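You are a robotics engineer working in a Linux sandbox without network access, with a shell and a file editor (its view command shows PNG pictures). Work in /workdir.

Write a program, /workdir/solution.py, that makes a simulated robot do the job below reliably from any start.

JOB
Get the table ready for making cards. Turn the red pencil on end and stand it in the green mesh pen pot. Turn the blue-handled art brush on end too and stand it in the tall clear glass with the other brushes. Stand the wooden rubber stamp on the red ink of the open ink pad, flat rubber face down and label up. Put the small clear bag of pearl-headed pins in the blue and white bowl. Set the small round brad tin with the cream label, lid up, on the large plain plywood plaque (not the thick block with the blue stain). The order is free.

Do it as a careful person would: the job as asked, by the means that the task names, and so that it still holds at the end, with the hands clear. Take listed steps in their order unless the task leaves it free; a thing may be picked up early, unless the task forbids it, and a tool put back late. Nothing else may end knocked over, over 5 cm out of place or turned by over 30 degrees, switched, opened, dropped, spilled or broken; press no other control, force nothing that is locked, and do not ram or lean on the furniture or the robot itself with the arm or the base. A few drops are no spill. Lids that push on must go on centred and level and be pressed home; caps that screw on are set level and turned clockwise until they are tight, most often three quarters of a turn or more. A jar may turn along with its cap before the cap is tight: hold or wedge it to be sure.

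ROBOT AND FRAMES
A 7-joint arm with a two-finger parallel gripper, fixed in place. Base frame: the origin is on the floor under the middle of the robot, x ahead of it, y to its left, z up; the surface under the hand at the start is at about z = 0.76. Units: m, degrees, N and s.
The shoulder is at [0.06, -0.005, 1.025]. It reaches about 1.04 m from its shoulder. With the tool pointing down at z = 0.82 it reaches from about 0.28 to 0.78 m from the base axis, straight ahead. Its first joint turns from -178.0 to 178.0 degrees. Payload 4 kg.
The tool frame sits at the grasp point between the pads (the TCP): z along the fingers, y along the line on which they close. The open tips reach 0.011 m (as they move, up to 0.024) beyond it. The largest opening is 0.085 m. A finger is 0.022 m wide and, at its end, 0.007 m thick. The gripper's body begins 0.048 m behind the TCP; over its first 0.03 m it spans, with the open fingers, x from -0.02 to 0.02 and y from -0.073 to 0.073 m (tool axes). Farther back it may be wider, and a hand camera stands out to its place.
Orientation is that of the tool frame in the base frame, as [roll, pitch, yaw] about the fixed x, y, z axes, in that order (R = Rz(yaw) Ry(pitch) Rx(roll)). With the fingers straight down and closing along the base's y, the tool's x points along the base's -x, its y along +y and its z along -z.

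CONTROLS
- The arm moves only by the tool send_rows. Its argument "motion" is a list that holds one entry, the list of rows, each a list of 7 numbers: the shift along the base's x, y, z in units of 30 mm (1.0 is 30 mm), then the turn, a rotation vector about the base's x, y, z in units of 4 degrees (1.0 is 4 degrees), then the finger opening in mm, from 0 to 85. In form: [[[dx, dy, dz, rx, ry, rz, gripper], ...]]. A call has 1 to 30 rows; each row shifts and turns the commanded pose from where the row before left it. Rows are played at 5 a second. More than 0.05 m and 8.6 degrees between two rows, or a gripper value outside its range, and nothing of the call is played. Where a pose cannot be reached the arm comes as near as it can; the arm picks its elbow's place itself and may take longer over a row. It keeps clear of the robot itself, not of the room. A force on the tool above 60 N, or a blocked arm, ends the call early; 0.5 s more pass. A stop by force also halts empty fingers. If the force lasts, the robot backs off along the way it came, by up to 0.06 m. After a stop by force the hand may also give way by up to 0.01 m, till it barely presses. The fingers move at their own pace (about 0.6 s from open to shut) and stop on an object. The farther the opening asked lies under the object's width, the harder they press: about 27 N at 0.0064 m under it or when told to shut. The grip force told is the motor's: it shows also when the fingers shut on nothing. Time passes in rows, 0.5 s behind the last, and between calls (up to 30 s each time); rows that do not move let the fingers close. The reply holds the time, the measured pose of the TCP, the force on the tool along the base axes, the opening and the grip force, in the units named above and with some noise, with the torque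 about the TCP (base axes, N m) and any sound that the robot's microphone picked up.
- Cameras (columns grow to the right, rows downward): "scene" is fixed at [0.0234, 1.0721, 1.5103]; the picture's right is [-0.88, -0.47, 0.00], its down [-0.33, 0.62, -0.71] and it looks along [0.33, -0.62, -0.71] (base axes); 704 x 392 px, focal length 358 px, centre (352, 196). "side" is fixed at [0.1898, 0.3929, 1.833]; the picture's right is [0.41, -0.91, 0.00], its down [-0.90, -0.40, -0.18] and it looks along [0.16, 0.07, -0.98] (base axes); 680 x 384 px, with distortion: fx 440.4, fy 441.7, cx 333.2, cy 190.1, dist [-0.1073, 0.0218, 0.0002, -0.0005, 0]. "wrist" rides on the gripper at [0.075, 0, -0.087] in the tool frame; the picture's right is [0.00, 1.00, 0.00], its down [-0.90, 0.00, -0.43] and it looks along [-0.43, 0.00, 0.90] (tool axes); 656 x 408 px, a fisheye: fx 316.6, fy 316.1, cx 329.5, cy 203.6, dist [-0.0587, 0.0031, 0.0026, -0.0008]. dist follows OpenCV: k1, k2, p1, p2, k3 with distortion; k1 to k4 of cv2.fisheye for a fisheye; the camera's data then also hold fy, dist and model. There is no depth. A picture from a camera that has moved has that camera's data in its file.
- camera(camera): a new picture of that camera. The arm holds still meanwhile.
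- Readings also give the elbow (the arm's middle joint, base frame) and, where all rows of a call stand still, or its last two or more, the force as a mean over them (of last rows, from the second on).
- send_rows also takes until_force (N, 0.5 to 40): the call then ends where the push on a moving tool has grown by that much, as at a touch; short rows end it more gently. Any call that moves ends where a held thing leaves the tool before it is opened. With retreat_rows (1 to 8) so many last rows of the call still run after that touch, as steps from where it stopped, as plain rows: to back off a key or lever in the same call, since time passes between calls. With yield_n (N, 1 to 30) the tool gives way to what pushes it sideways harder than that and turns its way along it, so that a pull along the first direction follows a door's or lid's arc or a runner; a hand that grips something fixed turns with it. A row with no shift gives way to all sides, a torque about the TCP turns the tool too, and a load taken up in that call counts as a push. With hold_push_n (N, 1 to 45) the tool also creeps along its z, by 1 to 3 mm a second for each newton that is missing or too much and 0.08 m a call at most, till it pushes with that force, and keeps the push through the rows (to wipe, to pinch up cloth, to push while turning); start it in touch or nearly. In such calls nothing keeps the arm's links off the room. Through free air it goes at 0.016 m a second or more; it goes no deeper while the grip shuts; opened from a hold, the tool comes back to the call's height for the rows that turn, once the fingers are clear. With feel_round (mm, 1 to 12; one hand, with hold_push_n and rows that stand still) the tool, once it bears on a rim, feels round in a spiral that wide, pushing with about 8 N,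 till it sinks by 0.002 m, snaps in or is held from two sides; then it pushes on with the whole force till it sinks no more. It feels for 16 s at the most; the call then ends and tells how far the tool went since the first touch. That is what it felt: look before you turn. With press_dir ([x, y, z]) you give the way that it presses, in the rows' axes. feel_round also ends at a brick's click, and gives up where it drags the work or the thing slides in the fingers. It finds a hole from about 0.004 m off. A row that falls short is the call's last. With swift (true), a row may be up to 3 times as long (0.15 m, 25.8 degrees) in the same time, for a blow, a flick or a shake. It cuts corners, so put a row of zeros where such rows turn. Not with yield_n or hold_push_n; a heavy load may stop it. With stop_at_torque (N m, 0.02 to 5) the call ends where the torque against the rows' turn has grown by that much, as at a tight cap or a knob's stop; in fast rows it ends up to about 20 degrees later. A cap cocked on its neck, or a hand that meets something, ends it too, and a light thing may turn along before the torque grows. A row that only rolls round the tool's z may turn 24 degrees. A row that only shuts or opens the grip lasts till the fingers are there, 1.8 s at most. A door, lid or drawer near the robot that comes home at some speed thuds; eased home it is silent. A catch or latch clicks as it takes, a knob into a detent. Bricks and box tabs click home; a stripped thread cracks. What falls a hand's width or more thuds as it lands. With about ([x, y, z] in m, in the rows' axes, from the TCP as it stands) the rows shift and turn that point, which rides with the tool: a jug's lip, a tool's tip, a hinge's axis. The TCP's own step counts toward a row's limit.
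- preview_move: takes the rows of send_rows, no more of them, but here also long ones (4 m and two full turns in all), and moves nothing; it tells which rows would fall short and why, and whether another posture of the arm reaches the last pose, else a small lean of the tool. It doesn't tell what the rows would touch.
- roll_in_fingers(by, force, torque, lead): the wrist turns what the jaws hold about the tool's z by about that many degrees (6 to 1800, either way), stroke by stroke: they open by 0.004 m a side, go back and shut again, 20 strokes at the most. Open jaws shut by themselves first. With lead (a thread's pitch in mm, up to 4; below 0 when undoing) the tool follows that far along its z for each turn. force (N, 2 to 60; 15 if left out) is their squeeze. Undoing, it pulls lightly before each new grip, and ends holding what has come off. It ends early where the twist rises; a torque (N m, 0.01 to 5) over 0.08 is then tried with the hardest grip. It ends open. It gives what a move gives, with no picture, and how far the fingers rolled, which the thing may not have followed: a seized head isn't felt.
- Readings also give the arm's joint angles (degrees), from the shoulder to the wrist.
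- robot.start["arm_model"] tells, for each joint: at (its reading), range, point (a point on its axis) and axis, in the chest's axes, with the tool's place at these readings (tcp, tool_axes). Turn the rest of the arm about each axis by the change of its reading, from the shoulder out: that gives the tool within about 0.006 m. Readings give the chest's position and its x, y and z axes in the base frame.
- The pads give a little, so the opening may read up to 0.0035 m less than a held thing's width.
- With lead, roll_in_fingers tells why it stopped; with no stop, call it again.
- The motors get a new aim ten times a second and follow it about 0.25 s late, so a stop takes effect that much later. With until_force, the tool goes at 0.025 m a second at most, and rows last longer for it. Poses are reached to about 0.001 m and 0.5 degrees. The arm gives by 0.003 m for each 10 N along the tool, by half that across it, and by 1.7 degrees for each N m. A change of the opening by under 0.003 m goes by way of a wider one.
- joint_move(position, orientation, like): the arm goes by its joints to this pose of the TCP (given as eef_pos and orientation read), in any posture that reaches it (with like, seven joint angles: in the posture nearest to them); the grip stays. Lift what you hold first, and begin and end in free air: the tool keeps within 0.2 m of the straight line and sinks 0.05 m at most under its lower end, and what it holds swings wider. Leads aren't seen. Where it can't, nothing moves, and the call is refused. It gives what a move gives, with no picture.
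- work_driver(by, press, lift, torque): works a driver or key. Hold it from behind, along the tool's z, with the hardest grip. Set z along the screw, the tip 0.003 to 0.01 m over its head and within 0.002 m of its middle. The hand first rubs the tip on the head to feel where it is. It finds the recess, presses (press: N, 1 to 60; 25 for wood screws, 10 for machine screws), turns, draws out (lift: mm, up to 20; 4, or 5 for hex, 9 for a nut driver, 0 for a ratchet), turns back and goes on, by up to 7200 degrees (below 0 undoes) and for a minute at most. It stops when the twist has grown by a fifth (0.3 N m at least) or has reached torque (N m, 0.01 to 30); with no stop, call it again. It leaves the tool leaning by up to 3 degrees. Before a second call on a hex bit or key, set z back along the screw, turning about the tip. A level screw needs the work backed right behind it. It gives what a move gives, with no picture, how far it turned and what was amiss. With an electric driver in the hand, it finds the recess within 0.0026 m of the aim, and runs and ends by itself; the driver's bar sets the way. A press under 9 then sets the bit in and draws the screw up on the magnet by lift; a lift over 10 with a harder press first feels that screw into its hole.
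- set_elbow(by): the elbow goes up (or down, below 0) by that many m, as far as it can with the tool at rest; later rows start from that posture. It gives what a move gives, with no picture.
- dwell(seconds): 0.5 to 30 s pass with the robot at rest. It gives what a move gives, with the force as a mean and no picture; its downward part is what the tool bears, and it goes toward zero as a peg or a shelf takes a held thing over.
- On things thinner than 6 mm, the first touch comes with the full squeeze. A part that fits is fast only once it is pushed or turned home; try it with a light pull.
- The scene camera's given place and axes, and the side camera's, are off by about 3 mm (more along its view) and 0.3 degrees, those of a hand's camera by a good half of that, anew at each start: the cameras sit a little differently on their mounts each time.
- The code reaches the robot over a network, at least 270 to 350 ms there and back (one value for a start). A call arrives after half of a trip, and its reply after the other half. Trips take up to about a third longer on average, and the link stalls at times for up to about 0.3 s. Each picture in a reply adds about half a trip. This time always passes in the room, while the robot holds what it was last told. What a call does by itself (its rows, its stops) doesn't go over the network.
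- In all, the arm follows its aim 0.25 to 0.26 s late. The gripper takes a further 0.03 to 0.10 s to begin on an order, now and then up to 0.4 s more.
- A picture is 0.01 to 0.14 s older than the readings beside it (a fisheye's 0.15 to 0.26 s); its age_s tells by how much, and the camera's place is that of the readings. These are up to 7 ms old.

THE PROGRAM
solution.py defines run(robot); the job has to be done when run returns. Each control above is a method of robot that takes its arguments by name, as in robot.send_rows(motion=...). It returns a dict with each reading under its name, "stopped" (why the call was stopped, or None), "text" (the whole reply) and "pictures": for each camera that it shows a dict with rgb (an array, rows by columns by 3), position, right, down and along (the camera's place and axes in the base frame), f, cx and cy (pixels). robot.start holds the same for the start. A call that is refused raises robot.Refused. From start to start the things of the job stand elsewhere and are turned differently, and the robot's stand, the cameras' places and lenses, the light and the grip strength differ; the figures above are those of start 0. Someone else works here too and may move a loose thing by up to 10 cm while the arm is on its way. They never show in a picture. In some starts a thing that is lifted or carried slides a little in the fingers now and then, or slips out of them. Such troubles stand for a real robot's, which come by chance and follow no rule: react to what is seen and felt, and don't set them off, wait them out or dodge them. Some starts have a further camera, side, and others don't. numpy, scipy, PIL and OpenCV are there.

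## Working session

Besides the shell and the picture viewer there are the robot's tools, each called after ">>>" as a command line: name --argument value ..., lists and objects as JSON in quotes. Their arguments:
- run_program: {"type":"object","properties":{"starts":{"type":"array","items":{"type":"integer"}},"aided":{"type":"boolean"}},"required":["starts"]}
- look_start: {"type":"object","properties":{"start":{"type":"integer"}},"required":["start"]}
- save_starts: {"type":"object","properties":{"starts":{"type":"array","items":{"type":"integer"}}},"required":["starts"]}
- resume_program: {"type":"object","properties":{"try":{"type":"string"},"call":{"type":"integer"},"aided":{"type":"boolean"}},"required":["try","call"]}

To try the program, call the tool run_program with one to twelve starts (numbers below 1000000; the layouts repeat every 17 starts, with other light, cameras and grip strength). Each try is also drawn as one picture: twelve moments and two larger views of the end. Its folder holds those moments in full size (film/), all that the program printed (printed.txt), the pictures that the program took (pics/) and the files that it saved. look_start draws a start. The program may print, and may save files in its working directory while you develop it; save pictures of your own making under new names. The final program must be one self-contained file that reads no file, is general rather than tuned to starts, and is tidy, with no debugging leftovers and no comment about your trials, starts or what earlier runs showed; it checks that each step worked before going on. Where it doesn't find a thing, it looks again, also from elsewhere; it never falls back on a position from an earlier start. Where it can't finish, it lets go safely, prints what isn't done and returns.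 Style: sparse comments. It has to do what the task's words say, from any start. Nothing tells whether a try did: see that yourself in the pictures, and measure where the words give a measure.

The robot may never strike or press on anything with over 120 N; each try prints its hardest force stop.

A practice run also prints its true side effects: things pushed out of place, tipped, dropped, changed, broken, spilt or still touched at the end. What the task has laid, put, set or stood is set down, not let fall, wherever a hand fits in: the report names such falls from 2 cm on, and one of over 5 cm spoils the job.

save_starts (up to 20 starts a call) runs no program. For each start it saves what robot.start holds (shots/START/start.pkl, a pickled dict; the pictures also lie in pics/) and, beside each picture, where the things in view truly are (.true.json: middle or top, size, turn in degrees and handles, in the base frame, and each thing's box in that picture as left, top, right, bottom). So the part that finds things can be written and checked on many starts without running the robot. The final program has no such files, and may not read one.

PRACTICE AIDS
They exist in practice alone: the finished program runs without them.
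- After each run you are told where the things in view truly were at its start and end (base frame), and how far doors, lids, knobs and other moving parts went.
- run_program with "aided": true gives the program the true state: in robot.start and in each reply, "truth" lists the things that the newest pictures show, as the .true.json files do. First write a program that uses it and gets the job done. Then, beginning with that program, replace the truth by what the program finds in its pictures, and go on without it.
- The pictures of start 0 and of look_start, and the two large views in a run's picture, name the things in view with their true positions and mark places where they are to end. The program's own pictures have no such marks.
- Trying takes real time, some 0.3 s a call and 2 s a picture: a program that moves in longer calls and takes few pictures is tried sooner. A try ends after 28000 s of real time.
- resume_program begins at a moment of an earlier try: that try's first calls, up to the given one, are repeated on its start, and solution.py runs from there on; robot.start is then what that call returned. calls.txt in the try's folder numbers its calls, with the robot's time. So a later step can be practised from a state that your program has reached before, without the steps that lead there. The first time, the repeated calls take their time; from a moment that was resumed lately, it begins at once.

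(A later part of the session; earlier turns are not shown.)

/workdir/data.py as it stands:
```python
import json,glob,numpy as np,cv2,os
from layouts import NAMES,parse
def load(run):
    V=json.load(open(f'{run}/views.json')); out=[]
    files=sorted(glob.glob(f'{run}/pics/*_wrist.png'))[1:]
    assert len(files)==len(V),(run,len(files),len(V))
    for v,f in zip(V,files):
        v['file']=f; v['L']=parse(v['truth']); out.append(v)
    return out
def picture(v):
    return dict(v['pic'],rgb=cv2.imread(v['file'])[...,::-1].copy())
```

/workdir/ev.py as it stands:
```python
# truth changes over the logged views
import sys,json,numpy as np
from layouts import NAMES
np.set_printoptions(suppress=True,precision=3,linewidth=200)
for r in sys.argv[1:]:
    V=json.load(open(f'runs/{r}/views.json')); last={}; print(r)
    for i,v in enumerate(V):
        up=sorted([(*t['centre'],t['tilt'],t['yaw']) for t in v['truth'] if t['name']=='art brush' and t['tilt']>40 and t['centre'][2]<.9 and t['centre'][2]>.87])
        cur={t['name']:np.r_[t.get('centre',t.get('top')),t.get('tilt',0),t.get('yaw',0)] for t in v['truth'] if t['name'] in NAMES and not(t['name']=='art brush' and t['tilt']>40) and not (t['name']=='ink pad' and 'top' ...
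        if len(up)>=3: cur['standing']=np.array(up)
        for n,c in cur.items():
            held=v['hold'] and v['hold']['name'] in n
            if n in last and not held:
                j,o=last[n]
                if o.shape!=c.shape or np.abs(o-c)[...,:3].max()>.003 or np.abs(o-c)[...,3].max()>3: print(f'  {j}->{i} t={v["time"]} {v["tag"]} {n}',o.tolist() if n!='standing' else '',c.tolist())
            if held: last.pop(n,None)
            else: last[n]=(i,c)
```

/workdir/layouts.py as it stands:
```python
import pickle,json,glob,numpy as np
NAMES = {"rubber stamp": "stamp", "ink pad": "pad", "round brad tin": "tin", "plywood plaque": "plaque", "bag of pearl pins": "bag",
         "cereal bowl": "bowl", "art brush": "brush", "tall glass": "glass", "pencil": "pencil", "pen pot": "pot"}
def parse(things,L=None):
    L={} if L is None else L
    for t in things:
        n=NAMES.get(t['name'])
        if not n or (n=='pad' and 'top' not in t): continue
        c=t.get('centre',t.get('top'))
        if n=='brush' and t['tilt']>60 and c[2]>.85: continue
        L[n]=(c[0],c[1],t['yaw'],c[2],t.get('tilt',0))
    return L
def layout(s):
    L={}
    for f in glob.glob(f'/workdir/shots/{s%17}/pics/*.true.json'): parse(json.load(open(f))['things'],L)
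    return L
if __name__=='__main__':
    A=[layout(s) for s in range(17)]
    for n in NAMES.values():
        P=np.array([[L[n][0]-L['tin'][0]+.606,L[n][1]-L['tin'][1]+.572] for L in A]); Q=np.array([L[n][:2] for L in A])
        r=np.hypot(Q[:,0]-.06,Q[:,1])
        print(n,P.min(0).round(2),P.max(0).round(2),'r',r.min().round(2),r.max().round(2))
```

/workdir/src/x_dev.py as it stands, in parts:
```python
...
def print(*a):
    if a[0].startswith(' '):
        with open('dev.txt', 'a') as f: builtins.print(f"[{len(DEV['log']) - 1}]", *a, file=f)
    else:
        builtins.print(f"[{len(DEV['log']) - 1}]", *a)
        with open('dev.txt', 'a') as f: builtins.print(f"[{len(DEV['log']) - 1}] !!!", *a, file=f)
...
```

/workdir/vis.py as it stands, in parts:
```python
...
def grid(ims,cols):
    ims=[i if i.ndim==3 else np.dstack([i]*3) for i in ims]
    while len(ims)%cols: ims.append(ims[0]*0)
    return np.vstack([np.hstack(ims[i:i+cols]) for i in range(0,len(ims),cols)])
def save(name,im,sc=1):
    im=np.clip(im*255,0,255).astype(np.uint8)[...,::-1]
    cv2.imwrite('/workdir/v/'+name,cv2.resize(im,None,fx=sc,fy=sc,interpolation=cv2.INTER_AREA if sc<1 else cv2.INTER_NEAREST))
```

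>>> run_program --starts '[257,261,262,264,265,267,268,269]' --aided true

```text
start 257: the program ran to its end; ended at 540 s after 313 calls; force stops 0; side effects: none; picture: runs/014_start257/film.png
truly, at the start (base frame, m): pencil middle [0.294, 0.394, 0.764], turned -28.0 degrees; pen pot middle [0.448, 0.391, 0.809], turned -117.0 degrees; art brush middle [0.303, 0.161, 0.765], turned -80.0 degrees; tall glass middle [0.537, 0.112, 0.835], turned 9.0 degrees; rubber stamp middle [0.441, 0.209, 0.774], turned 2.0 degrees; ink pad top [0.613, 0.294, 0.774], turned -135.0 degrees; bag of pearl pins middle [0.463, 0.573, 0.783], turned -80.0 degrees; cereal bowl middle [0.381, 0.771, 0.79], turned 63.0 degrees; round brad tin middle [0.606, 0.472, 0.769], turned -138.0 degrees; plywood plaque middle [0.369, 0.538, 0.764], turned -94.0 degrees
truly, at the end (base frame, m): pencil middle [0.456, 0.404, 0.834], turned -117.0 degrees; pen pot middle [0.448, 0.391, 0.809], turned -117.0 degrees; art brush middle [0.525, 0.095, 0.885], turned -129.0 degrees; tall glass middle [0.537, 0.112, 0.835], turned 9.0 degrees; rubber stamp middle [0.614, 0.294, 0.788], turned -135.0 degrees; ink pad top [0.613, 0.294, 0.774], turned -135.0 degrees; bag of pearl pins middle [0.378, 0.771, 0.804], turned -22.0 degrees; cereal bowl middle [0.381, 0.771, 0.79], turned 63.0 degrees; round brad tin middle [0.369, 0.537, 0.778], turned -119.0 degrees; plywood plaque middle [0.369, 0.538, 0.764], turned -94.0 degrees; art brush middle [0.548, 0.13, 0.886], turned 58.0 degrees; art brush middle [0.556, 0.121, 0.886], turned 27.0 degrees; art brush middle [0.521, 0.124, 0.884], turned 103.0 degrees; ink pad middle [0.639, 0.269, 0.768], turned -135.0 degrees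; single brad card middle [0.703, 0.468, 0.762], turned -81.0 degrees; yarn pompom middle [0.804, 0.472, 0.917], turned -91.0 degrees
truly, parts that move: charm organiser right clip turns from 0 (shut) to 100 (open) degrees: -0 at the start, -0 to -0 on the way, -0 at the end; charm organiser left clip turns from 0 (shut) to 100 (open) degrees: -0 at the start, -0 to -0 on the way, -0 at the end
[8] stamp: the stamp is not seen where it was
[38] brush: things have been moved
[45] brush: a move was stopped (stopped in row 19: the held thing left the tool; the commanded pose is now the measured one)
[69] DBG 20 [   0.4044    0.359     1.0488 -142.6916  -41.8       0.    ] [   0.3966    0.3498    1.056  -142.8     -41.7      -0.5   ] time_s: 472.8
eef_pos: [0.3966, 0.3498, 1.056]
orientation: [179.5, 41.7, -142.8]
ft_force: [0.6, 0.7, 0.1]
moment: [0.01, -0.02, 0.0]
grip_width: 0.0063
grasp_force: 39.8
joint angles: [-60.1, -10.6, -99.1, 117.2, -20.4, 20.2, -169.1]
elbow: [0.0052, 0.0658, 1.4355]
out of reach, approached as far as the arm can: row 20 (row 20: the arm would meet the robot's body; short by 0.014 m and 0.0 degrees)
joints allow a turn about the tool's z of: [0.0, -360.0]
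chest position: [-0.0001, 0.0001, 1.0247]
chest axes: [[1.0, 0.0, 0.0], [0.0, 1.0, 0.0], [0.0, 0.0, 1.0]]
[69] DBG 10 [   0.4217    0.3441    1.0488 -118.6916  -41.8       0.    ] [   0.4171    0.345     1.0948 -122.6     -41.8       0.2   ] time_s: 477.0
eef_pos: [0.4171, 0.345, 1.0948]
orientation: [-179.8, 41.8, -122.6]
ft_force: [-0.7, 0.2, -0.8]
moment: [0.0, -0.02, -0.01]
grip_width: 0.0063
grasp_force: 40.4
joint angles: [-84.4, -5.9, -110.4, 109.9, -42.9, 37.3, -122.9]
elbow: [0.0413, 0.048, 1.4418]
out of reach, approached as far as the arm can: row 8 (row 8: the arm would meet the robot's body; short by 0.004 m and 4.0 degrees)
joints allow a turn about the tool's z of: [0.0, -300.0]
chest position: [-0.0001, 0.0001, 1.0247]
chest axes: [[1.0, 0.0, 0.0], [0.0, 1.0, 0.0], [0.0, 0.0, 1.0]]
[73] pencil: the pencil did not come to rest in the pot
[73] pencil: the pencil has slipped out of the fingers
[81] All five things are in their places.

start 261: the program ran to its end; ended at 486 s after 250 calls; force stops 0; side effects: none; picture: runs/014_start261/film.png
truly, at the start (base frame, m): pencil middle [0.216, 0.191, 0.764], turned 85.0 degrees; pen pot middle [0.47, 0.41, 0.809], turned -90.0 degrees; art brush middle [0.29, 0.389, 0.765], turned 13.0 degrees; tall glass middle [0.655, 0.153, 0.835], turned -161.0 degrees; rubber stamp middle [0.443, 0.312, 0.774], turned 63.0 degrees; ink pad top [0.618, 0.272, 0.774], turned -41.0 degrees; bag of pearl pins middle [0.441, 0.561, 0.783], turned 144.0 degrees; cereal bowl middle [0.368, 0.838, 0.79], turned -48.0 degrees; round brad tin middle [0.606, 0.522, 0.769], turned -138.0 degrees; plywood plaque middle [0.229, 0.532, 0.764], turned 103.0 degrees
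truly, at the end (base frame, m): pencil middle [0.495, 0.428, 0.849], turned 32.0 degrees; pen pot middle [0.47, 0.41, 0.809], turned -90.0 degrees; art brush middle [0.655, 0.173, 0.886], turned 84.0 degrees; tall glass middle [0.655, 0.153, 0.835], turned -161.0 degrees; rubber stamp middle [0.619, 0.269, 0.788], turned -40.0 degrees; ink pad top [0.618, 0.272, 0.774], turned -41.0 degrees; bag of pearl pins middle [0.37, 0.836, 0.804], turned 161.0 degrees; cereal bowl middle [0.369, 0.835, 0.79], turned -47.0 degrees; round brad tin middle [0.229, 0.531, 0.778], turned -110.0 degrees; plywood plaque middle [0.229, 0.532, 0.764], turned 103.0 degrees; art brush middle [0.638, 0.141, 0.886], turned -143.0 degrees; art brush middle [0.647, 0.133, 0.886], turned -112.0 degrees; art brush middle [0.672, 0.143, 0.884], turned -67.0 degrees; ink pad middle [0.642, 0.299, 0.768], turned -41.0 degrees; grey mount board middle [0.595, 0.05, 0.761], turned -97.0 degrees; leather offcut middle [0.701, 0.079, 0.761], turned -70.0 degrees
truly, parts that move: charm organiser right clip turns from 0 (shut) to 100 (open) degrees: -0 at the start, -0 to -0 on the way, -0 at the end; charm organiser left clip turns from 0 (shut) to 100 (open) degrees: -0 at the start, -0 to -0 on the way, -0 at the end
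[35] brush: the brush is not seen where it was
[68] All five things are in their places.

start 262: the program ran to its end; ended at 1287 s after 830 calls; force stops 0; side effects: none; picture: runs/014_start262/film.png
truly, at the start (base frame, m): pencil middle [0.36, 0.457, 0.764], turned 172.0 degrees; pen pot middle [0.533, 0.357, 0.809], turned -119.0 degrees; art brush middle [0.388, 0.192, 0.765], turned 120.0 degrees; tall glass middle [0.706, 0.161, 0.835], turned -64.0 degrees; rubber stamp middle [0.506, 0.224, 0.774], turned -159.0 degrees; ink pad top [0.805, 0.397, 0.774], turned -170.0 degrees; bag of pearl pins middle [0.458, 0.533, 0.783], turned -124.0 degrees; cereal bowl middle [0.297, 0.866, 0.79], turned 87.0 degrees; round brad tin middle [0.656, 0.522, 0.769], turned -138.0 degrees; plywood plaque middle [0.441, 0.674, 0.764], turned 65.0 degrees; cream mount board middle [0.55, 0.05, 0.761], turned -81.0 degrees; art brush middle [0.72, 0.146, 0.886], turned -46.0 degrees; art brush middle [0.713, 0.179, 0.884], turned 30.0 degrees; art brush middle [0.727, 0.155, 0.886], turned -15.0 degrees
truly, at the end (base frame, m): pencil middle [0.561, 0.373, 0.85], turned 6.0 degrees; pen pot middle [0.533, 0.357, 0.809], turned -119.0 degrees; art brush middle [0.685, 0.16, 0.885], turned -179.0 degrees; tall glass middle [0.706, 0.161, 0.835], turned -64.0 degrees; rubber stamp middle [0.806, 0.401, 0.788], turned -171.0 degrees; ink pad top [0.805, 0.396, 0.774], turned -170.0 degrees; bag of pearl pins middle [0.298, 0.87, 0.804], turned -21.0 degrees; cereal bowl middle [0.297, 0.866, 0.79], turned 87.0 degrees; round brad tin middle [0.442, 0.674, 0.778], turned -118.0 degrees; plywood plaque middle [0.441, 0.674, 0.764],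 turned 65.0 degrees; yarn pompom middle [0.854, 0.522, 0.917], turned -91.0 degrees; art brush middle [0.713, 0.179, 0.884], turned 30.0 degrees; ink pad middle [0.811, 0.361, 0.768], turned -170.0 degrees; right chest handle middle [0.905, 0.5, 0.895], turned to 70.0 degrees (shut -50.0, open 78.0); art brush middle [0.727, 0.155, 0.886], turned -15.0 degrees; right chest buckle middle [0.833, 0.532, 0.812], turned to 22.0 degrees (shut 170.0, open 0.0)
truly, parts that move: right chest handle turns from -50 (shut) to 78 (open) degrees: 70 at the start, 70 to 70 on the way, 70 at the end; right chest buckle turns from 170 (shut) to 0 (open) degrees: 22 at the start, 22 to 22 on the way, 22 at the end; charm organiser right clip turns from 0 (shut) to 100 (open) degrees: -0 at the start, -0 to -0 on the way, -0 at the end; charm organiser left clip turns from 0 (shut) to 100 (open) degrees: -0 at the start, -0 to -0 on the way, -0 at the end
[59] brush: not found: brush
[77] brush: not found: brush
[95] brush: not found: brush
[113] brush: not found: brush
[131] brush: not found: brush
[138] pencil: a move was stopped (stopped in row 9: the held thing left the tool; the commanded pose is now the measured one)
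[167] brush: not found: brush
[185] brush: not found: brush
[203] brush: not found: brush
[221] brush: not found: brush
[239] brush: not found: brush
[257] brush: not found: brush
[263] Not done: the brush is not in its place at the glass.

start 264: the program ran to its end; ended at 546 s after 263 calls; force stops 0; side effects: none; picture: runs/014_start264/film.png
truly, at the start (base frame, m): pencil middle [0.285, 0.442, 0.764], turned 152.0 degrees; pen pot middle [0.579, 0.441, 0.809], turned 169.0 degrees; art brush middle [0.458, 0.313, 0.765], turned 83.0 degrees; tall glass middle [0.725, 0.232, 0.835], turned -129.0 degrees; rubber stamp middle [0.527, 0.26, 0.774], turned -150.0 degrees; ink pad top [0.831, 0.347, 0.774], turned 91.0 degrees; bag of pearl pins middle [0.459, 0.629, 0.783], turned 33.0 degrees; cereal bowl middle [0.339, 0.78, 0.79], turned -17.0 degrees; round brad tin middle [0.656, 0.572, 0.769], turned -138.0 degrees; plywood plaque middle [0.3, 0.594, 0.764], turned 36.0 degrees
truly, at the end (base frame, m): pencil middle [0.602, 0.463, 0.849], turned -134.0 degrees; pen pot middle [0.579, 0.441, 0.809], turned 169.0 degrees; art brush middle [0.713, 0.249, 0.885], turned 127.0 degrees; tall glass middle [0.725, 0.232, 0.835], turned -129.0 degrees; rubber stamp middle [0.83, 0.347, 0.788], turned 90.0 degrees; ink pad top [0.831, 0.347, 0.774], turned 91.0 degrees; bag of pearl pins middle [0.339, 0.782, 0.804], turned -24.0 degrees; cereal bowl middle [0.339, 0.78, 0.79], turned -18.0 degrees; round brad tin middle [0.301, 0.595, 0.778], turned -114.0 degrees; plywood plaque middle [0.3, 0.594, 0.764], turned 36.0 degrees; art brush middle [0.745, 0.233, 0.884], turned -35.0 degrees; art brush middle [0.729, 0.211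, 0.886], turned -80.0 degrees; art brush middle [0.717, 0.212, 0.886], turned -111.0 degrees; ink pad middle [0.795, 0.347, 0.768], turned 91.0 degrees; mount board gift tag middle [0.83, 0.22, 0.761], turned -62.0 degrees; leather tag middle [0.9, 0.255, 0.761], turned -12.0 degrees
truly, parts that move: charm organiser right clip turns from 0 (shut) to 100 (open) degrees: -0 at the start, -0 to -0 on the way, -0 at the end
[8] stamp: things have been moved
[53] pencil: a move was stopped (stopped in row 7: the held thing left the tool; the commanded pose is now the measured one)
[68] All five things are in their places.

start 265: the program ran to its end; ended at 1480 s after 822 calls; force stops 0; side effects: stamp tipped; rubber stamp was let fall 3 cm into its place; picture: runs/014_start265/film.png
truly, at the start (base frame, m): pencil middle [0.218, 0.503, 0.764], turned -97.0 degrees; pen pot middle [0.536, 0.444, 0.809], turned 103.0 degrees; art brush middle [0.328, 0.384, 0.765], turned 72.0 degrees; tall glass middle [0.656, 0.259, 0.835], turned -127.0 degrees; rubber stamp middle [0.523, 0.34, 0.774], turned -76.0 degrees; ink pad top [0.673, 0.426, 0.774], turned -87.0 degrees; bag of pearl pins middle [0.43, 0.464, 0.783], turned -58.0 degrees; cereal bowl middle [0.3, 0.799, 0.79], turned 94.0 degrees; round brad tin middle [0.606, 0.572, 0.769], turned -138.0 degrees; plywood plaque middle [0.379, 0.639, 0.764], turned 9.0 degrees
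truly, at the end (base frame, m): pencil middle [0.559, 0.465, 0.85], turned 36.0 degrees; pen pot middle [0.536, 0.444, 0.809], turned 103.0 degrees; art brush middle [0.646, 0.277, 0.885], turned 122.0 degrees; tall glass middle [0.656, 0.259, 0.835], turned -127.0 degrees; rubber stamp middle [0.545, 0.261, 0.776], turned -141.0 degrees; ink pad top [0.673, 0.426, 0.774], turned -87.0 degrees; bag of pearl pins middle [0.3, 0.8, 0.804], turned -20.0 degrees; cereal bowl middle [0.3, 0.799, 0.79], turned 94.0 degrees; round brad tin middle [0.379, 0.638, 0.778], turned -121.0 degrees; plywood plaque middle [0.379, 0.639, 0.764], turned 9.0 degrees; art brush middle [0.649, 0.239, 0.886], turned -109.0 degrees; art brush middle [0.661, 0.238, 0.886], turned -78.0 degrees; art brush middle [0.676, 0.261, 0.884], turned -33.0 degrees; yarn pompom middle [0.804, 0.572, 0.917], turned -91.0 degrees; ink pad middle [0.709, 0.428, 0.768], turned -87.0 degrees
truly, parts that move: charm organiser right clip turns from 0 (shut) to 100 (open) degrees: -0 at the start, -0 to -0 on the way, -0 at the end
[13] stamp: a move was stopped (stopped in row 3: the held thing left the tool; the commanded pose is now the measured one)
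[28] stamp: not found: stamp
[43] stamp: not found: stamp
[58] stamp: not found: stamp
[73] stamp: not found: stamp
[88] stamp: not found: stamp
[100] bag: a move was stopped (stopped in row 1: the held thing left the tool; the commanded pose is now the measured one)
[133] pencil: a move was stopped (stopped in row 3: the held thing left the tool; the commanded pose is now the measured one)
[162] stamp: not found: stamp
[177] stamp: not found: stamp
[192] stamp: not found: stamp
[207] stamp: not found: stamp
[222] stamp: not found: stamp
[237] stamp: not found: stamp
[237] Not done: the stamp is not in its place at the pad.

start 267: the program ran to its end; ended at 516 s after 263 calls; force stops 0; side effects: none; picture: runs/014_start267/film.png
truly, at the start (base frame, m): pencil middle [0.278, 0.171, 0.764], turned -106.0 degrees; pen pot middle [0.535, 0.406, 0.809], turned 162.0 degrees; art brush middle [0.467, 0.295, 0.765], turned 3.0 degrees; tall glass middle [0.677, 0.106, 0.835], turned 180.0 degrees; rubber stamp middle [0.556, 0.191, 0.774], turned 50.0 degrees; ink pad top [0.804, 0.25, 0.774], turned -12.0 degrees; bag of pearl pins middle [0.516, 0.612, 0.783], turned 130.0 degrees; cereal bowl middle [0.319, 0.619, 0.79], turned -19.0 degrees; round brad tin middle [0.656, 0.472, 0.769], turned -138.0 degrees; plywood plaque middle [0.423, 0.458, 0.764], turned 99.0 degrees
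truly, at the end (base frame, m): pencil middle [0.559, 0.425, 0.849], turned -147.0 degrees; pen pot middle [0.535, 0.405, 0.809], turned 162.0 degrees; art brush middle [0.677, 0.127, 0.886], turned 89.0 degrees; tall glass middle [0.677, 0.106, 0.835], turned 180.0 degrees; rubber stamp middle [0.806, 0.254, 0.788], turned 169.0 degrees; ink pad top [0.804, 0.25, 0.774], turned -12.0 degrees; bag of pearl pins middle [0.318, 0.619, 0.804], turned 158.0 degrees; cereal bowl middle [0.319, 0.619, 0.79], turned -19.0 degrees; round brad tin middle [0.424, 0.459, 0.778], turned -139.0 degrees; plywood plaque middle [0.423, 0.458, 0.764], turned 99.0 degrees; art brush middle [0.69, 0.091, 0.884], turned -86.0 degrees; art brush middle [0.657, 0.1, 0.886], turned -162.0 degrees; art brush middle [0.663, 0.089, 0.886], turned -131.0 degrees; ink pad middle [0.811, 0.286, 0.768], turned -12.0 degrees; mount board gift tag middle [0.83, 0.12, 0.761], turned -62.0 degrees; leather tag middle [0.9, 0.155, 0.761], turned -12.0 degrees
truly, parts that move: charm organiser right clip turns from 0 (shut) to 100 (open) degrees: -0 at the start, -0 to -0 on the way, -0 at the end
[8] stamp: the stamp is not seen where it was
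[69] All five things are in their places.

start 268: the program ran to its end; ended at 571 s after 297 calls; force stops 0; side effects: none; picture: runs/014_start268/film.png
truly, at the start (base frame, m): pencil middle [0.247, 0.327, 0.764], turned -82.0 degrees; pen pot middle [0.506, 0.34, 0.809], turned 60.0 degrees; art brush middle [0.389, 0.229, 0.765], turned 89.0 degrees; tall glass middle [0.46, 0.112, 0.835], turned -7.0 degrees; rubber stamp middle [0.568, 0.175, 0.774], turned -180.0 degrees; ink pad top [0.711, 0.25, 0.774], turned -33.0 degrees; bag of pearl pins middle [0.431, 0.507, 0.783], turned 27.0 degrees; cereal bowl middle [0.335, 0.666, 0.79], turned 62.0 degrees; round brad tin middle [0.606, 0.472, 0.769], turned -138.0 degrees; plywood plaque middle [0.303, 0.478, 0.764], turned -177.0 degrees; art brush middle [0.448, 0.128, 0.884], turned 87.0 degrees; art brush middle [0.476, 0.126, 0.886], turned 42.0 degrees; art brush middle [0.481, 0.116, 0.886], turned 11.0 degrees
truly, at the end (base frame, m): pencil middle [0.532, 0.36, 0.85], turned -136.0 degrees; pen pot middle [0.507, 0.341, 0.809], turned 60.0 degrees; art brush middle [0.449, 0.095, 0.885], turned -114.0 degrees; tall glass middle [0.46, 0.112, 0.835], turned -7.0 degrees; rubber stamp middle [0.711, 0.25, 0.788], turned -33.0 degrees; ink pad top [0.711, 0.251, 0.774], turned -33.0 degrees; bag of pearl pins middle [0.334, 0.666, 0.804], turned -27.0 degrees; cereal bowl middle [0.335, 0.666, 0.79], turned 62.0 degrees; round brad tin middle [0.302, 0.476, 0.778], turned -116.0 degrees; plywood plaque middle [0.303, 0.478, 0.764], turned -177.0 degrees; ink pad middle [0.73, 0.281, 0.768], turned -33.0 degrees; art brush middle [0.476, 0.126, 0.886], turned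 42.0 degrees; art brush middle [0.481, 0.116, 0.886], turned 11.0 degrees; art brush middle [0.449, 0.128, 0.884], turned 87.0 degrees; mount board gift tag middle [0.78, 0.12, 0.761], turned -62.0 degrees; leather offcut middle [0.701, 0.029, 0.761], turned -70.0 degrees
truly, parts that move: right chest handle turns from -50 (shut) to 78 (open) degrees: 70 at the start, 70 to 70 on the way, 70 at the end; charm organiser right clip turns from 0 (shut) to 100 (open) degrees: -0 at the start, -0 to -0 on the way, -0 at the end
[24] bag: the bag is not seen where it was
[49] brush: things have been moved
[65] pencil: things have been moved
[81] All five things are in their places.

start 269: the program ran to its end; ended at 554 s after 289 calls; force stops 0; side effects: none; picture: runs/014_start269/film.png
truly, at the start (base frame, m): pencil middle [0.25, 0.199, 0.764], turned 72.0 degrees; pen pot middle [0.479, 0.433, 0.809], turned 147.0 degrees; art brush middle [0.257, 0.388, 0.765], turned -33.0 degrees; tall glass middle [0.556, 0.179, 0.835], turned 67.0 degrees; rubber stamp middle [0.5, 0.324, 0.774], turned 33.0 degrees; ink pad top [0.673, 0.366, 0.774], turned 73.0 degrees; bag of pearl pins middle [0.482, 0.608, 0.783], turned 173.0 degrees; cereal bowl middle [0.296, 0.767, 0.79], turned -168.0 degrees; round brad tin middle [0.606, 0.522, 0.769], turned -138.0 degrees; plywood plaque middle [0.272, 0.565, 0.764], turned 94.0 degrees; art brush middle [0.537, 0.172, 0.884], turned 162.0 degrees; art brush middle [0.546, 0.198, 0.886], turned 116.0 degrees; art brush middle [0.558, 0.2, 0.886], turned 85.0 degrees
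truly, at the end (base frame, m): pencil middle [0.499, 0.456, 0.85], turned 43.0 degrees; pen pot middle [0.479, 0.433, 0.809], turned 147.0 degrees; art brush middle [0.566, 0.16, 0.885], turned -61.0 degrees; tall glass middle [0.556, 0.179, 0.835], turned 67.0 degrees; rubber stamp middle [0.673, 0.367, 0.788], turned 72.0 degrees; ink pad top [0.674, 0.366, 0.774], turned 73.0 degrees; bag of pearl pins middle [0.296, 0.769, 0.804], turned 159.0 degrees; cereal bowl middle [0.297, 0.767, 0.79], turned -168.0 degrees; round brad tin middle [0.273, 0.565, 0.778], turned -112.0 degrees; plywood plaque middle [0.272, 0.565, 0.764], turned 94.0 degrees; art brush middle [0.558, 0.2, 0.886], turned 85.0 degrees; art brush middle [0.546, 0.198, 0.886], turned 116.0 degrees; art brush middle [0.537, 0.172, 0.884], turned 162.0 degrees; ink pad middle [0.639, 0.377, 0.768], turned 73.0 degrees; yarn pompom middle [0.804, 0.522, 0.917], turned -91.0 degrees; single brad card middle [0.703, 0.518, 0.762], turned -81.0 degrees
truly, parts that move: charm organiser right clip turns from 0 (shut) to 100 (open) degrees: -0 at the start, -0 to -0 on the way, -0 at the end
[8] stamp: the stamp is not seen where it was
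[40] brush: the brush has slipped out of the fingers
[40] brush: a move was stopped (stopped in row 1: the held thing left the tool; the commanded pose is now the measured one)
[61] pencil: the pencil has slipped out of the fingers
[61] pencil: a move was stopped (stopped in row 1: the held thing left the tool; the commanded pose is now the measured one)
[76] All five things are in their places.
```

```bash
cd /workdir && python3 ev.py 014_start257 | cut -c1-220; grep -n "" runs/014_start257/dev.txt | grep -A40 "grip pencil" | cut -c1-170 | grep -v "^[0-9]*[:-][a-z]" | head -50; echo; grep "standing\|heads\|landed brush" runs/014_start262/dev.txt | head -8; grep -h "standing" runs/01[34]*/dev.txt | awk '{print $3,$4}' | sort | uniq -c | tr '\n' ';'
```

```text
014_start257
  7->8 t=66.7 look/take/bring rubber stamp [0.441, 0.209, 0.774, 0.0, 2.0] [0.419, 0.146, 0.774, 0.0, 9.0]
  45->46 t=304.8 look/look_from/inspect art brush [0.303, 0.161, 0.765, 0.0, -80.0] [0.404, 0.056, 0.765, 2.0, -21.0]
  61->62 t=413.1 look/stand/deliver standing  [[0.521, 0.124, 0.884, 95.0, 103.0], [0.53, 0.097, 0.886, 94.0, -117.0], [0.548, 0.13, 0.886, 87.0, 58.0], [0.556, 0.121, 0.886, 84.0, 27.0]]
  62->63 t=427.3 look/look_from/inspect standing  [[0.521, 0.124, 0.884, 95.0, 103.0], [0.525, 0.095, 0.885, 97.0, -129.0], [0.548, 0.13, 0.886, 87.0, 58.0], [0.556, 0.121, 0.886, 84.0, 27.0]]
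  70->71 t=484.5 look/aligned/stand standing  [[0.521, 0.124, 0.884, 95.0, 103.0], [0.525, 0.095, 0.885, 97.0, -129.0], [0.548, 0.13, 0.886, 87.0, 58.0]]
  71->72 t=486.9 look/aligned/stand standing  [[0.521, 0.124, 0.884, 95.0, 103.0], [0.525, 0.095, 0.885, 97.0, -129.0], [0.548, 0.13, 0.886, 87.0, 58.0], [0.556, 0.121, 0.886, 84.0, 27.0]]
115:[66]    grip pencil [  0.237   0.426   0.786 331.532  48.      0.   ] 0.08 437.7
116:[67]      refresh pencil ([0.295, 0.394, 0.76, 331.799], 1.0, 1.0, 2.77, 1.4)
117:[68]      refresh pencil ([0.295, 0.394, 0.76, 331.668], 1.0, 1.0, 2.75, 0.4)
118:[68]      feel: stopped in row 9: the force on the tool changed by as much as was asked; the commanded pose now lies on the row's line, as far along as the tool got [
119:[69]      refresh pencil ([0.296, 0.394, 0.76, 331.468], 1.0, 1.0, 2.7, 0.3)
120:[69]      width pencil 0.0076 [-0.3  0.4  0.1] tilt 48.2
121:[69] !!! DBG 20 [   0.4044    0.359     1.0488 -142.6916  -41.8       0.    ] [   0.3966    0.3498    1.056  -142.8     -41.7      -0.5   ] time_s: 472.8
134:[69] !!! DBG 10 [   0.4217    0.3441    1.0488 -118.6916  -41.8       0.    ] [   0.4171    0.345     1.0948 -122.6     -41.8       0.2   ] time_s: 477.0
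147:[69]    way [   0.455    0.406    0.918 -118.692  -36.089    0.   ] 0.13 [-106.  -10. -128.  115.  -58.   37. -102.]
148:[70]      pencil slide -0.002 -0.5 2.8 2.47
149:[70]      refresh pot ([0.447, 0.391, 0.76, 0.0], 1.0, 0.89, 1.13, 1.7)
150:[71]      pencil slide -0.002 -1.0 2.82 2.34
151:[71]      refresh pot ([0.447, 0.391, 0.76, 0.0], 1.0, 0.52, 1.7, 0.0)
152:[72]      pencil slide -0.002 -1.0 2.81 2.27
153:[72]      refresh pot ([0.448, 0.392, 0.76, 0.0], 1.0, 0.55, 1.73, 1.0)
154:[73]      refresh pot ([0.447, 0.391, 0.76, 0.0], 1.0, 0.91, 1.15, 0.8)
155:[73]      feel: stopped in row 8: the held thing left the tool; the commanded pose is now the measured one [-0.0081 -0.0144  0.0248] [ 0.   0.1 -0.7]

[32]      heads [[0.02, -0.021, 0.22], [0.023, 0.029, 0.22], [0.03, -0.009, 0.22]]
[40]      landed brush 0.00030757345757004284
[42]      standing brush 0.36 [[0.016, 0.01, 0.013], [-0.044, -0.007, 0.229]]
[44]      standing brush 0.15 [[0.01, -0.014, 0.013], [-0.041, 0.007, 0.231]]
[47]      heads [[-0.034, -0.002, 0.22], [0.02, -0.021, 0.22], [0.022, 0.028, 0.22], [0.029, -0.009, 0.22]]
[60]      standing brush 0.31 [[0.016, 0.01, 0.013], [-0.044, -0.007, 0.229]]
[62]      standing brush 0.15 [[0.01, -0.014, 0.013], [-0.041, 0.007, 0.231]]
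[65]      heads [[-0.034, -0.002, 0.22], [0.02, -0.021, 0.22], [0.029, -0.009, 0.22], [0.022, 0.028, 0.22]]
      1 brush 0.13;      2 brush 0.14;      3 brush 0.15;      1 brush 0.16;      3 brush 0.17;      3 brush 0.18;      1 brush 0.19;      1 brush 0.2;      2 brush 0.28;      2 brush 0.29;      2 brush 0.3;      1 brush 0.31;      2 brush 0.33;      1 brush 0.34;      2 brush 0.36;      1 brush 0.37;      2 brush 0.38;      1 brush 0.42;      2 brush 0.44;      2 brush 0.45;      1 brush 0.47;      1 brush 0.48;      1 brush 0.49;      1 brush 0.51;      1 brush 0.53;      2 brush 0.62;      1 brush 0.63;      1 brush 0.64;      1 brush 0.71;      1 brush 0.73;      2 brush 0.74;      2 brush 0.83;      1 brush 0.85;      1 brush 0.86;      1 brush 0.88;      1 brush 0.89;      1 brush 0.92;      1 brush 0.93;      1 pencil 0.0;      1 pencil 0.08;      1 pencil 0.36;      1 pencil 0.4;      1 pencil 0.48;      1 pencil 0.5;      1 pencil 0.51;      1 pencil 0.53;      2 pencil 0.54;      2 pencil 0.55;      1 pencil 0.56;      1 pencil 0.57;      3 pencil 0.58;      1 pencil 0.6;      1 pencil 0.62;      1 pencil 0.64;      1 pencil 0.65;      1 pencil 0.66;      1 pencil 0.71;      1 pencil 0.74;      2 pencil 0.75;      1 pencil 0.79;      1 pencil 0.9;      3 pencil 1.0;
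```

View /workdir/runs/014_start257/film.png

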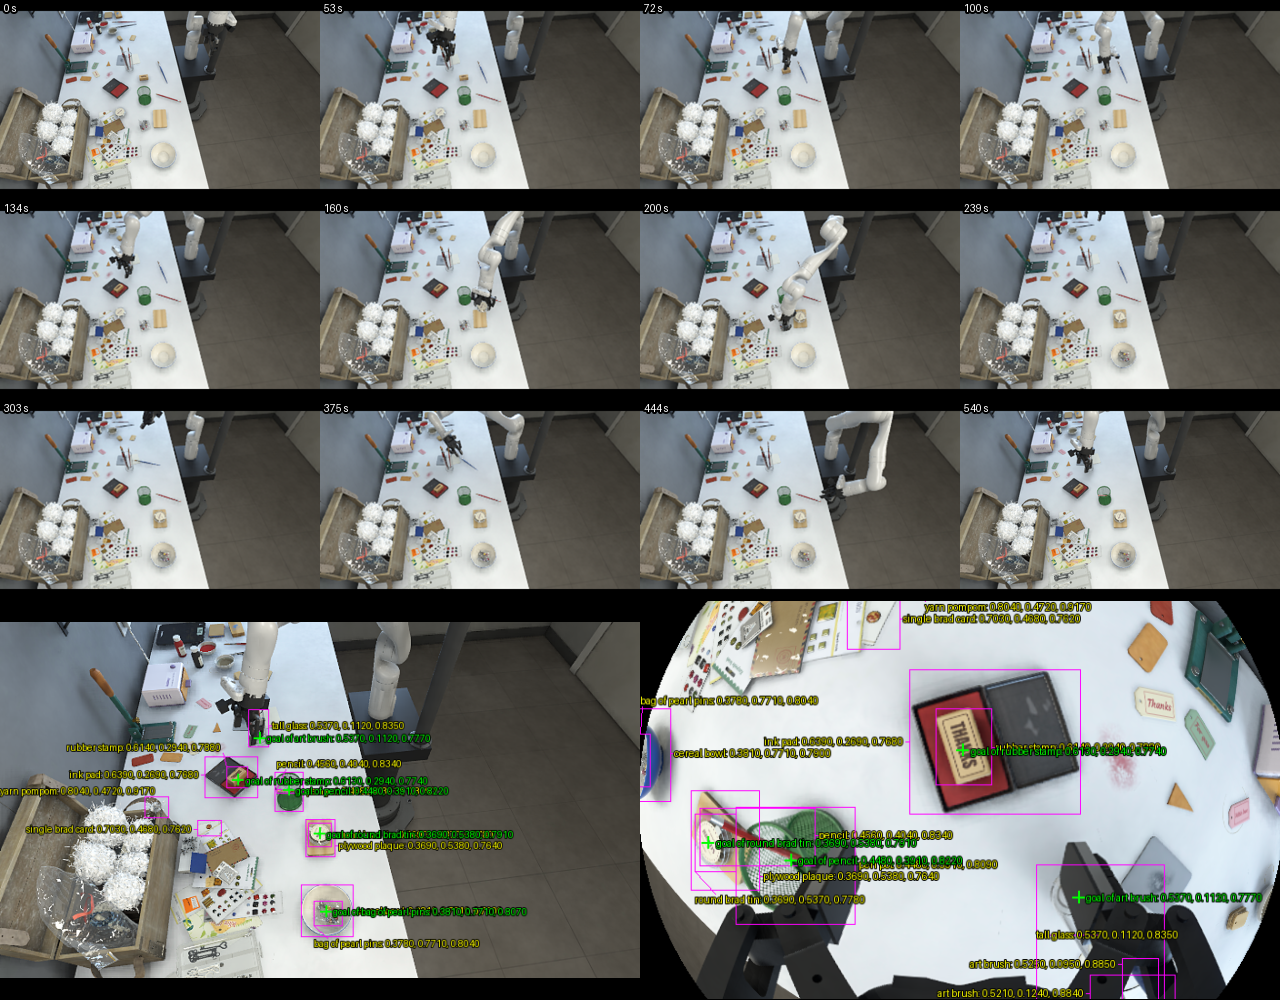

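```bash
cd /workdir && export OMP_NUM_THREADS=1 OPENBLAS_NUM_THREADS=1 && python3 ev.py 014_start265 | cut -c1-200 | head; sed -n '12,36p' runs/014_start265/dev.txt | cut -c1-200; python3 - <<'E'
from vis import *
V=load('runs/014_start265'); ims=[picture(V[i])['rgb']/255. for i in (13,14)]
print([t for t in V[14]['truth'] if t['name']=='rubber stamp'],np.round(V[13]['pose'],3))
V=load('runs/014_start262'); ims+=[picture(V[i])['rgb']/255. for i in (42,44)]
save('a.png',grid(ims,2),1)
E
```

```text
014_start265
  9->10 t=107.2 look/look_from/inspect rubber stamp [0.523, 0.34, 0.774, 0.0, -76.0] [0.522, 0.278, 0.774, 0.0, -136.0]
  13->14 t=136.9 look/look_from/inspect rubber stamp [0.522, 0.278, 0.774, 0.0, -136.0] [0.545, 0.261, 0.776, 90.0, -141.0]
  100->101 t=615.4 look/look_from/inspect bag of pearl pins [0.43, 0.464, 0.783, 0.0, -58.0] [0.433, 0.464, 0.783, 0.0, -54.0]
  115->116 t=753.5 look/look_from/inspect art brush [0.328, 0.384, 0.765, 0.0, 72.0] [0.332, 0.385, 0.765, 0.0, -168.0]
  123->124 t=810.0 look/stand/deliver standing  [[0.648, 0.275, 0.886, 95.0, 119.0], [0.649, 0.239, 0.886, 84.0, -109.0], [0.661, 0.238, 0.886, 87.0, -78.0], [0.676, 0.261, 0.884, 95.0, -33.0]]
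  129->130 t=870.4 look/look_from/inspect pencil [0.218, 0.503, 0.764, 0.0, -97.0] [0.218, 0.624, 0.764, 0.0, -96.0]
  133->134 t=899.3 look/look_from/inspect pencil [0.218, 0.624, 0.764, 0.0, -96.0] [0.222, 0.621, 0.764, 0.0, -96.0]
[6]      refresh stamp ([0.523, 0.339, 0.76, 103.778], 1.0, 1.0, 1.61, 0.7)
[6]    shift stamp 1.93 [  0.    -0.06   0.   -60.  ] 0.0
[7]      refresh stamp ([0.524, 0.34, 0.76, 104.27], 1.0, 1.0, 1.67, 1.2)
[8]      refresh stamp ([0.523, 0.342, 0.76, 104.106], 1.0, 1.0, 1.54, 1.4)
[9]      refresh stamp ([0.523, 0.342, 0.76, 104.106], 1.0, 1.0, 1.51, 0.7)
[9]      width stamp 0.0321 [ 0.3 -0.7 -0.5] tilt 14.9
[9]      feel: stopped in row 7: the force on the tool changed by as much as was asked; the commanded pose now lies on the row's line, as far along as the tool got [0.0001 0.0004 0.0141] [ 0.  -0.2  1
[9]      landed stamp 0.00010136296710194781
[10]      refresh stamp ([0.522, 0.277, 0.76, 43.751], 1.0, 1.0, 1.59, 3.0)
[10]    grip stamp [  0.521   0.278   0.788 313.751  15.      0.   ] 1.29 107.2
[11]      refresh stamp ([0.521, 0.276, 0.76, 43.285], 1.0, 1.0, 1.59, 1.2)
[12]      refresh stamp ([0.521, 0.276, 0.76, 43.285], 1.0, 1.0, 1.31, 0.4)
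[13]      refresh stamp ([0.521, 0.276, 0.76, 43.942], 1.0, 1.0, 1.26, 0.0)
[13]      width stamp 0.0623 [ 0.8 -1.  -0.1] tilt 14.7
[13] !!! stamp: a move was stopped (stopped in row 3: the held thing left the tool; the commanded pose is now the measured one)
[14]      refresh stamp None
[15]      refresh stamp None
[16]      refresh stamp None
[22]      find stamp None
[28]      find stamp None
[28] !!! stamp: not found: stamp
[29]      refresh stamp None
[30]      refresh stamp None
[31]      refresh stamp None
[37]      find stamp None
[{'name': 'rubber stamp', 'centre': [0.545, 0.261, 0.776], 'size': [0.062, 0.032, 0.028], 'yaw': -141.0, 'tilt': 90, 'foot_top_z': [0.76, 0.792]}] [  0.52    0.278   0.786 -46.8    15.1    -0.1  ]
```

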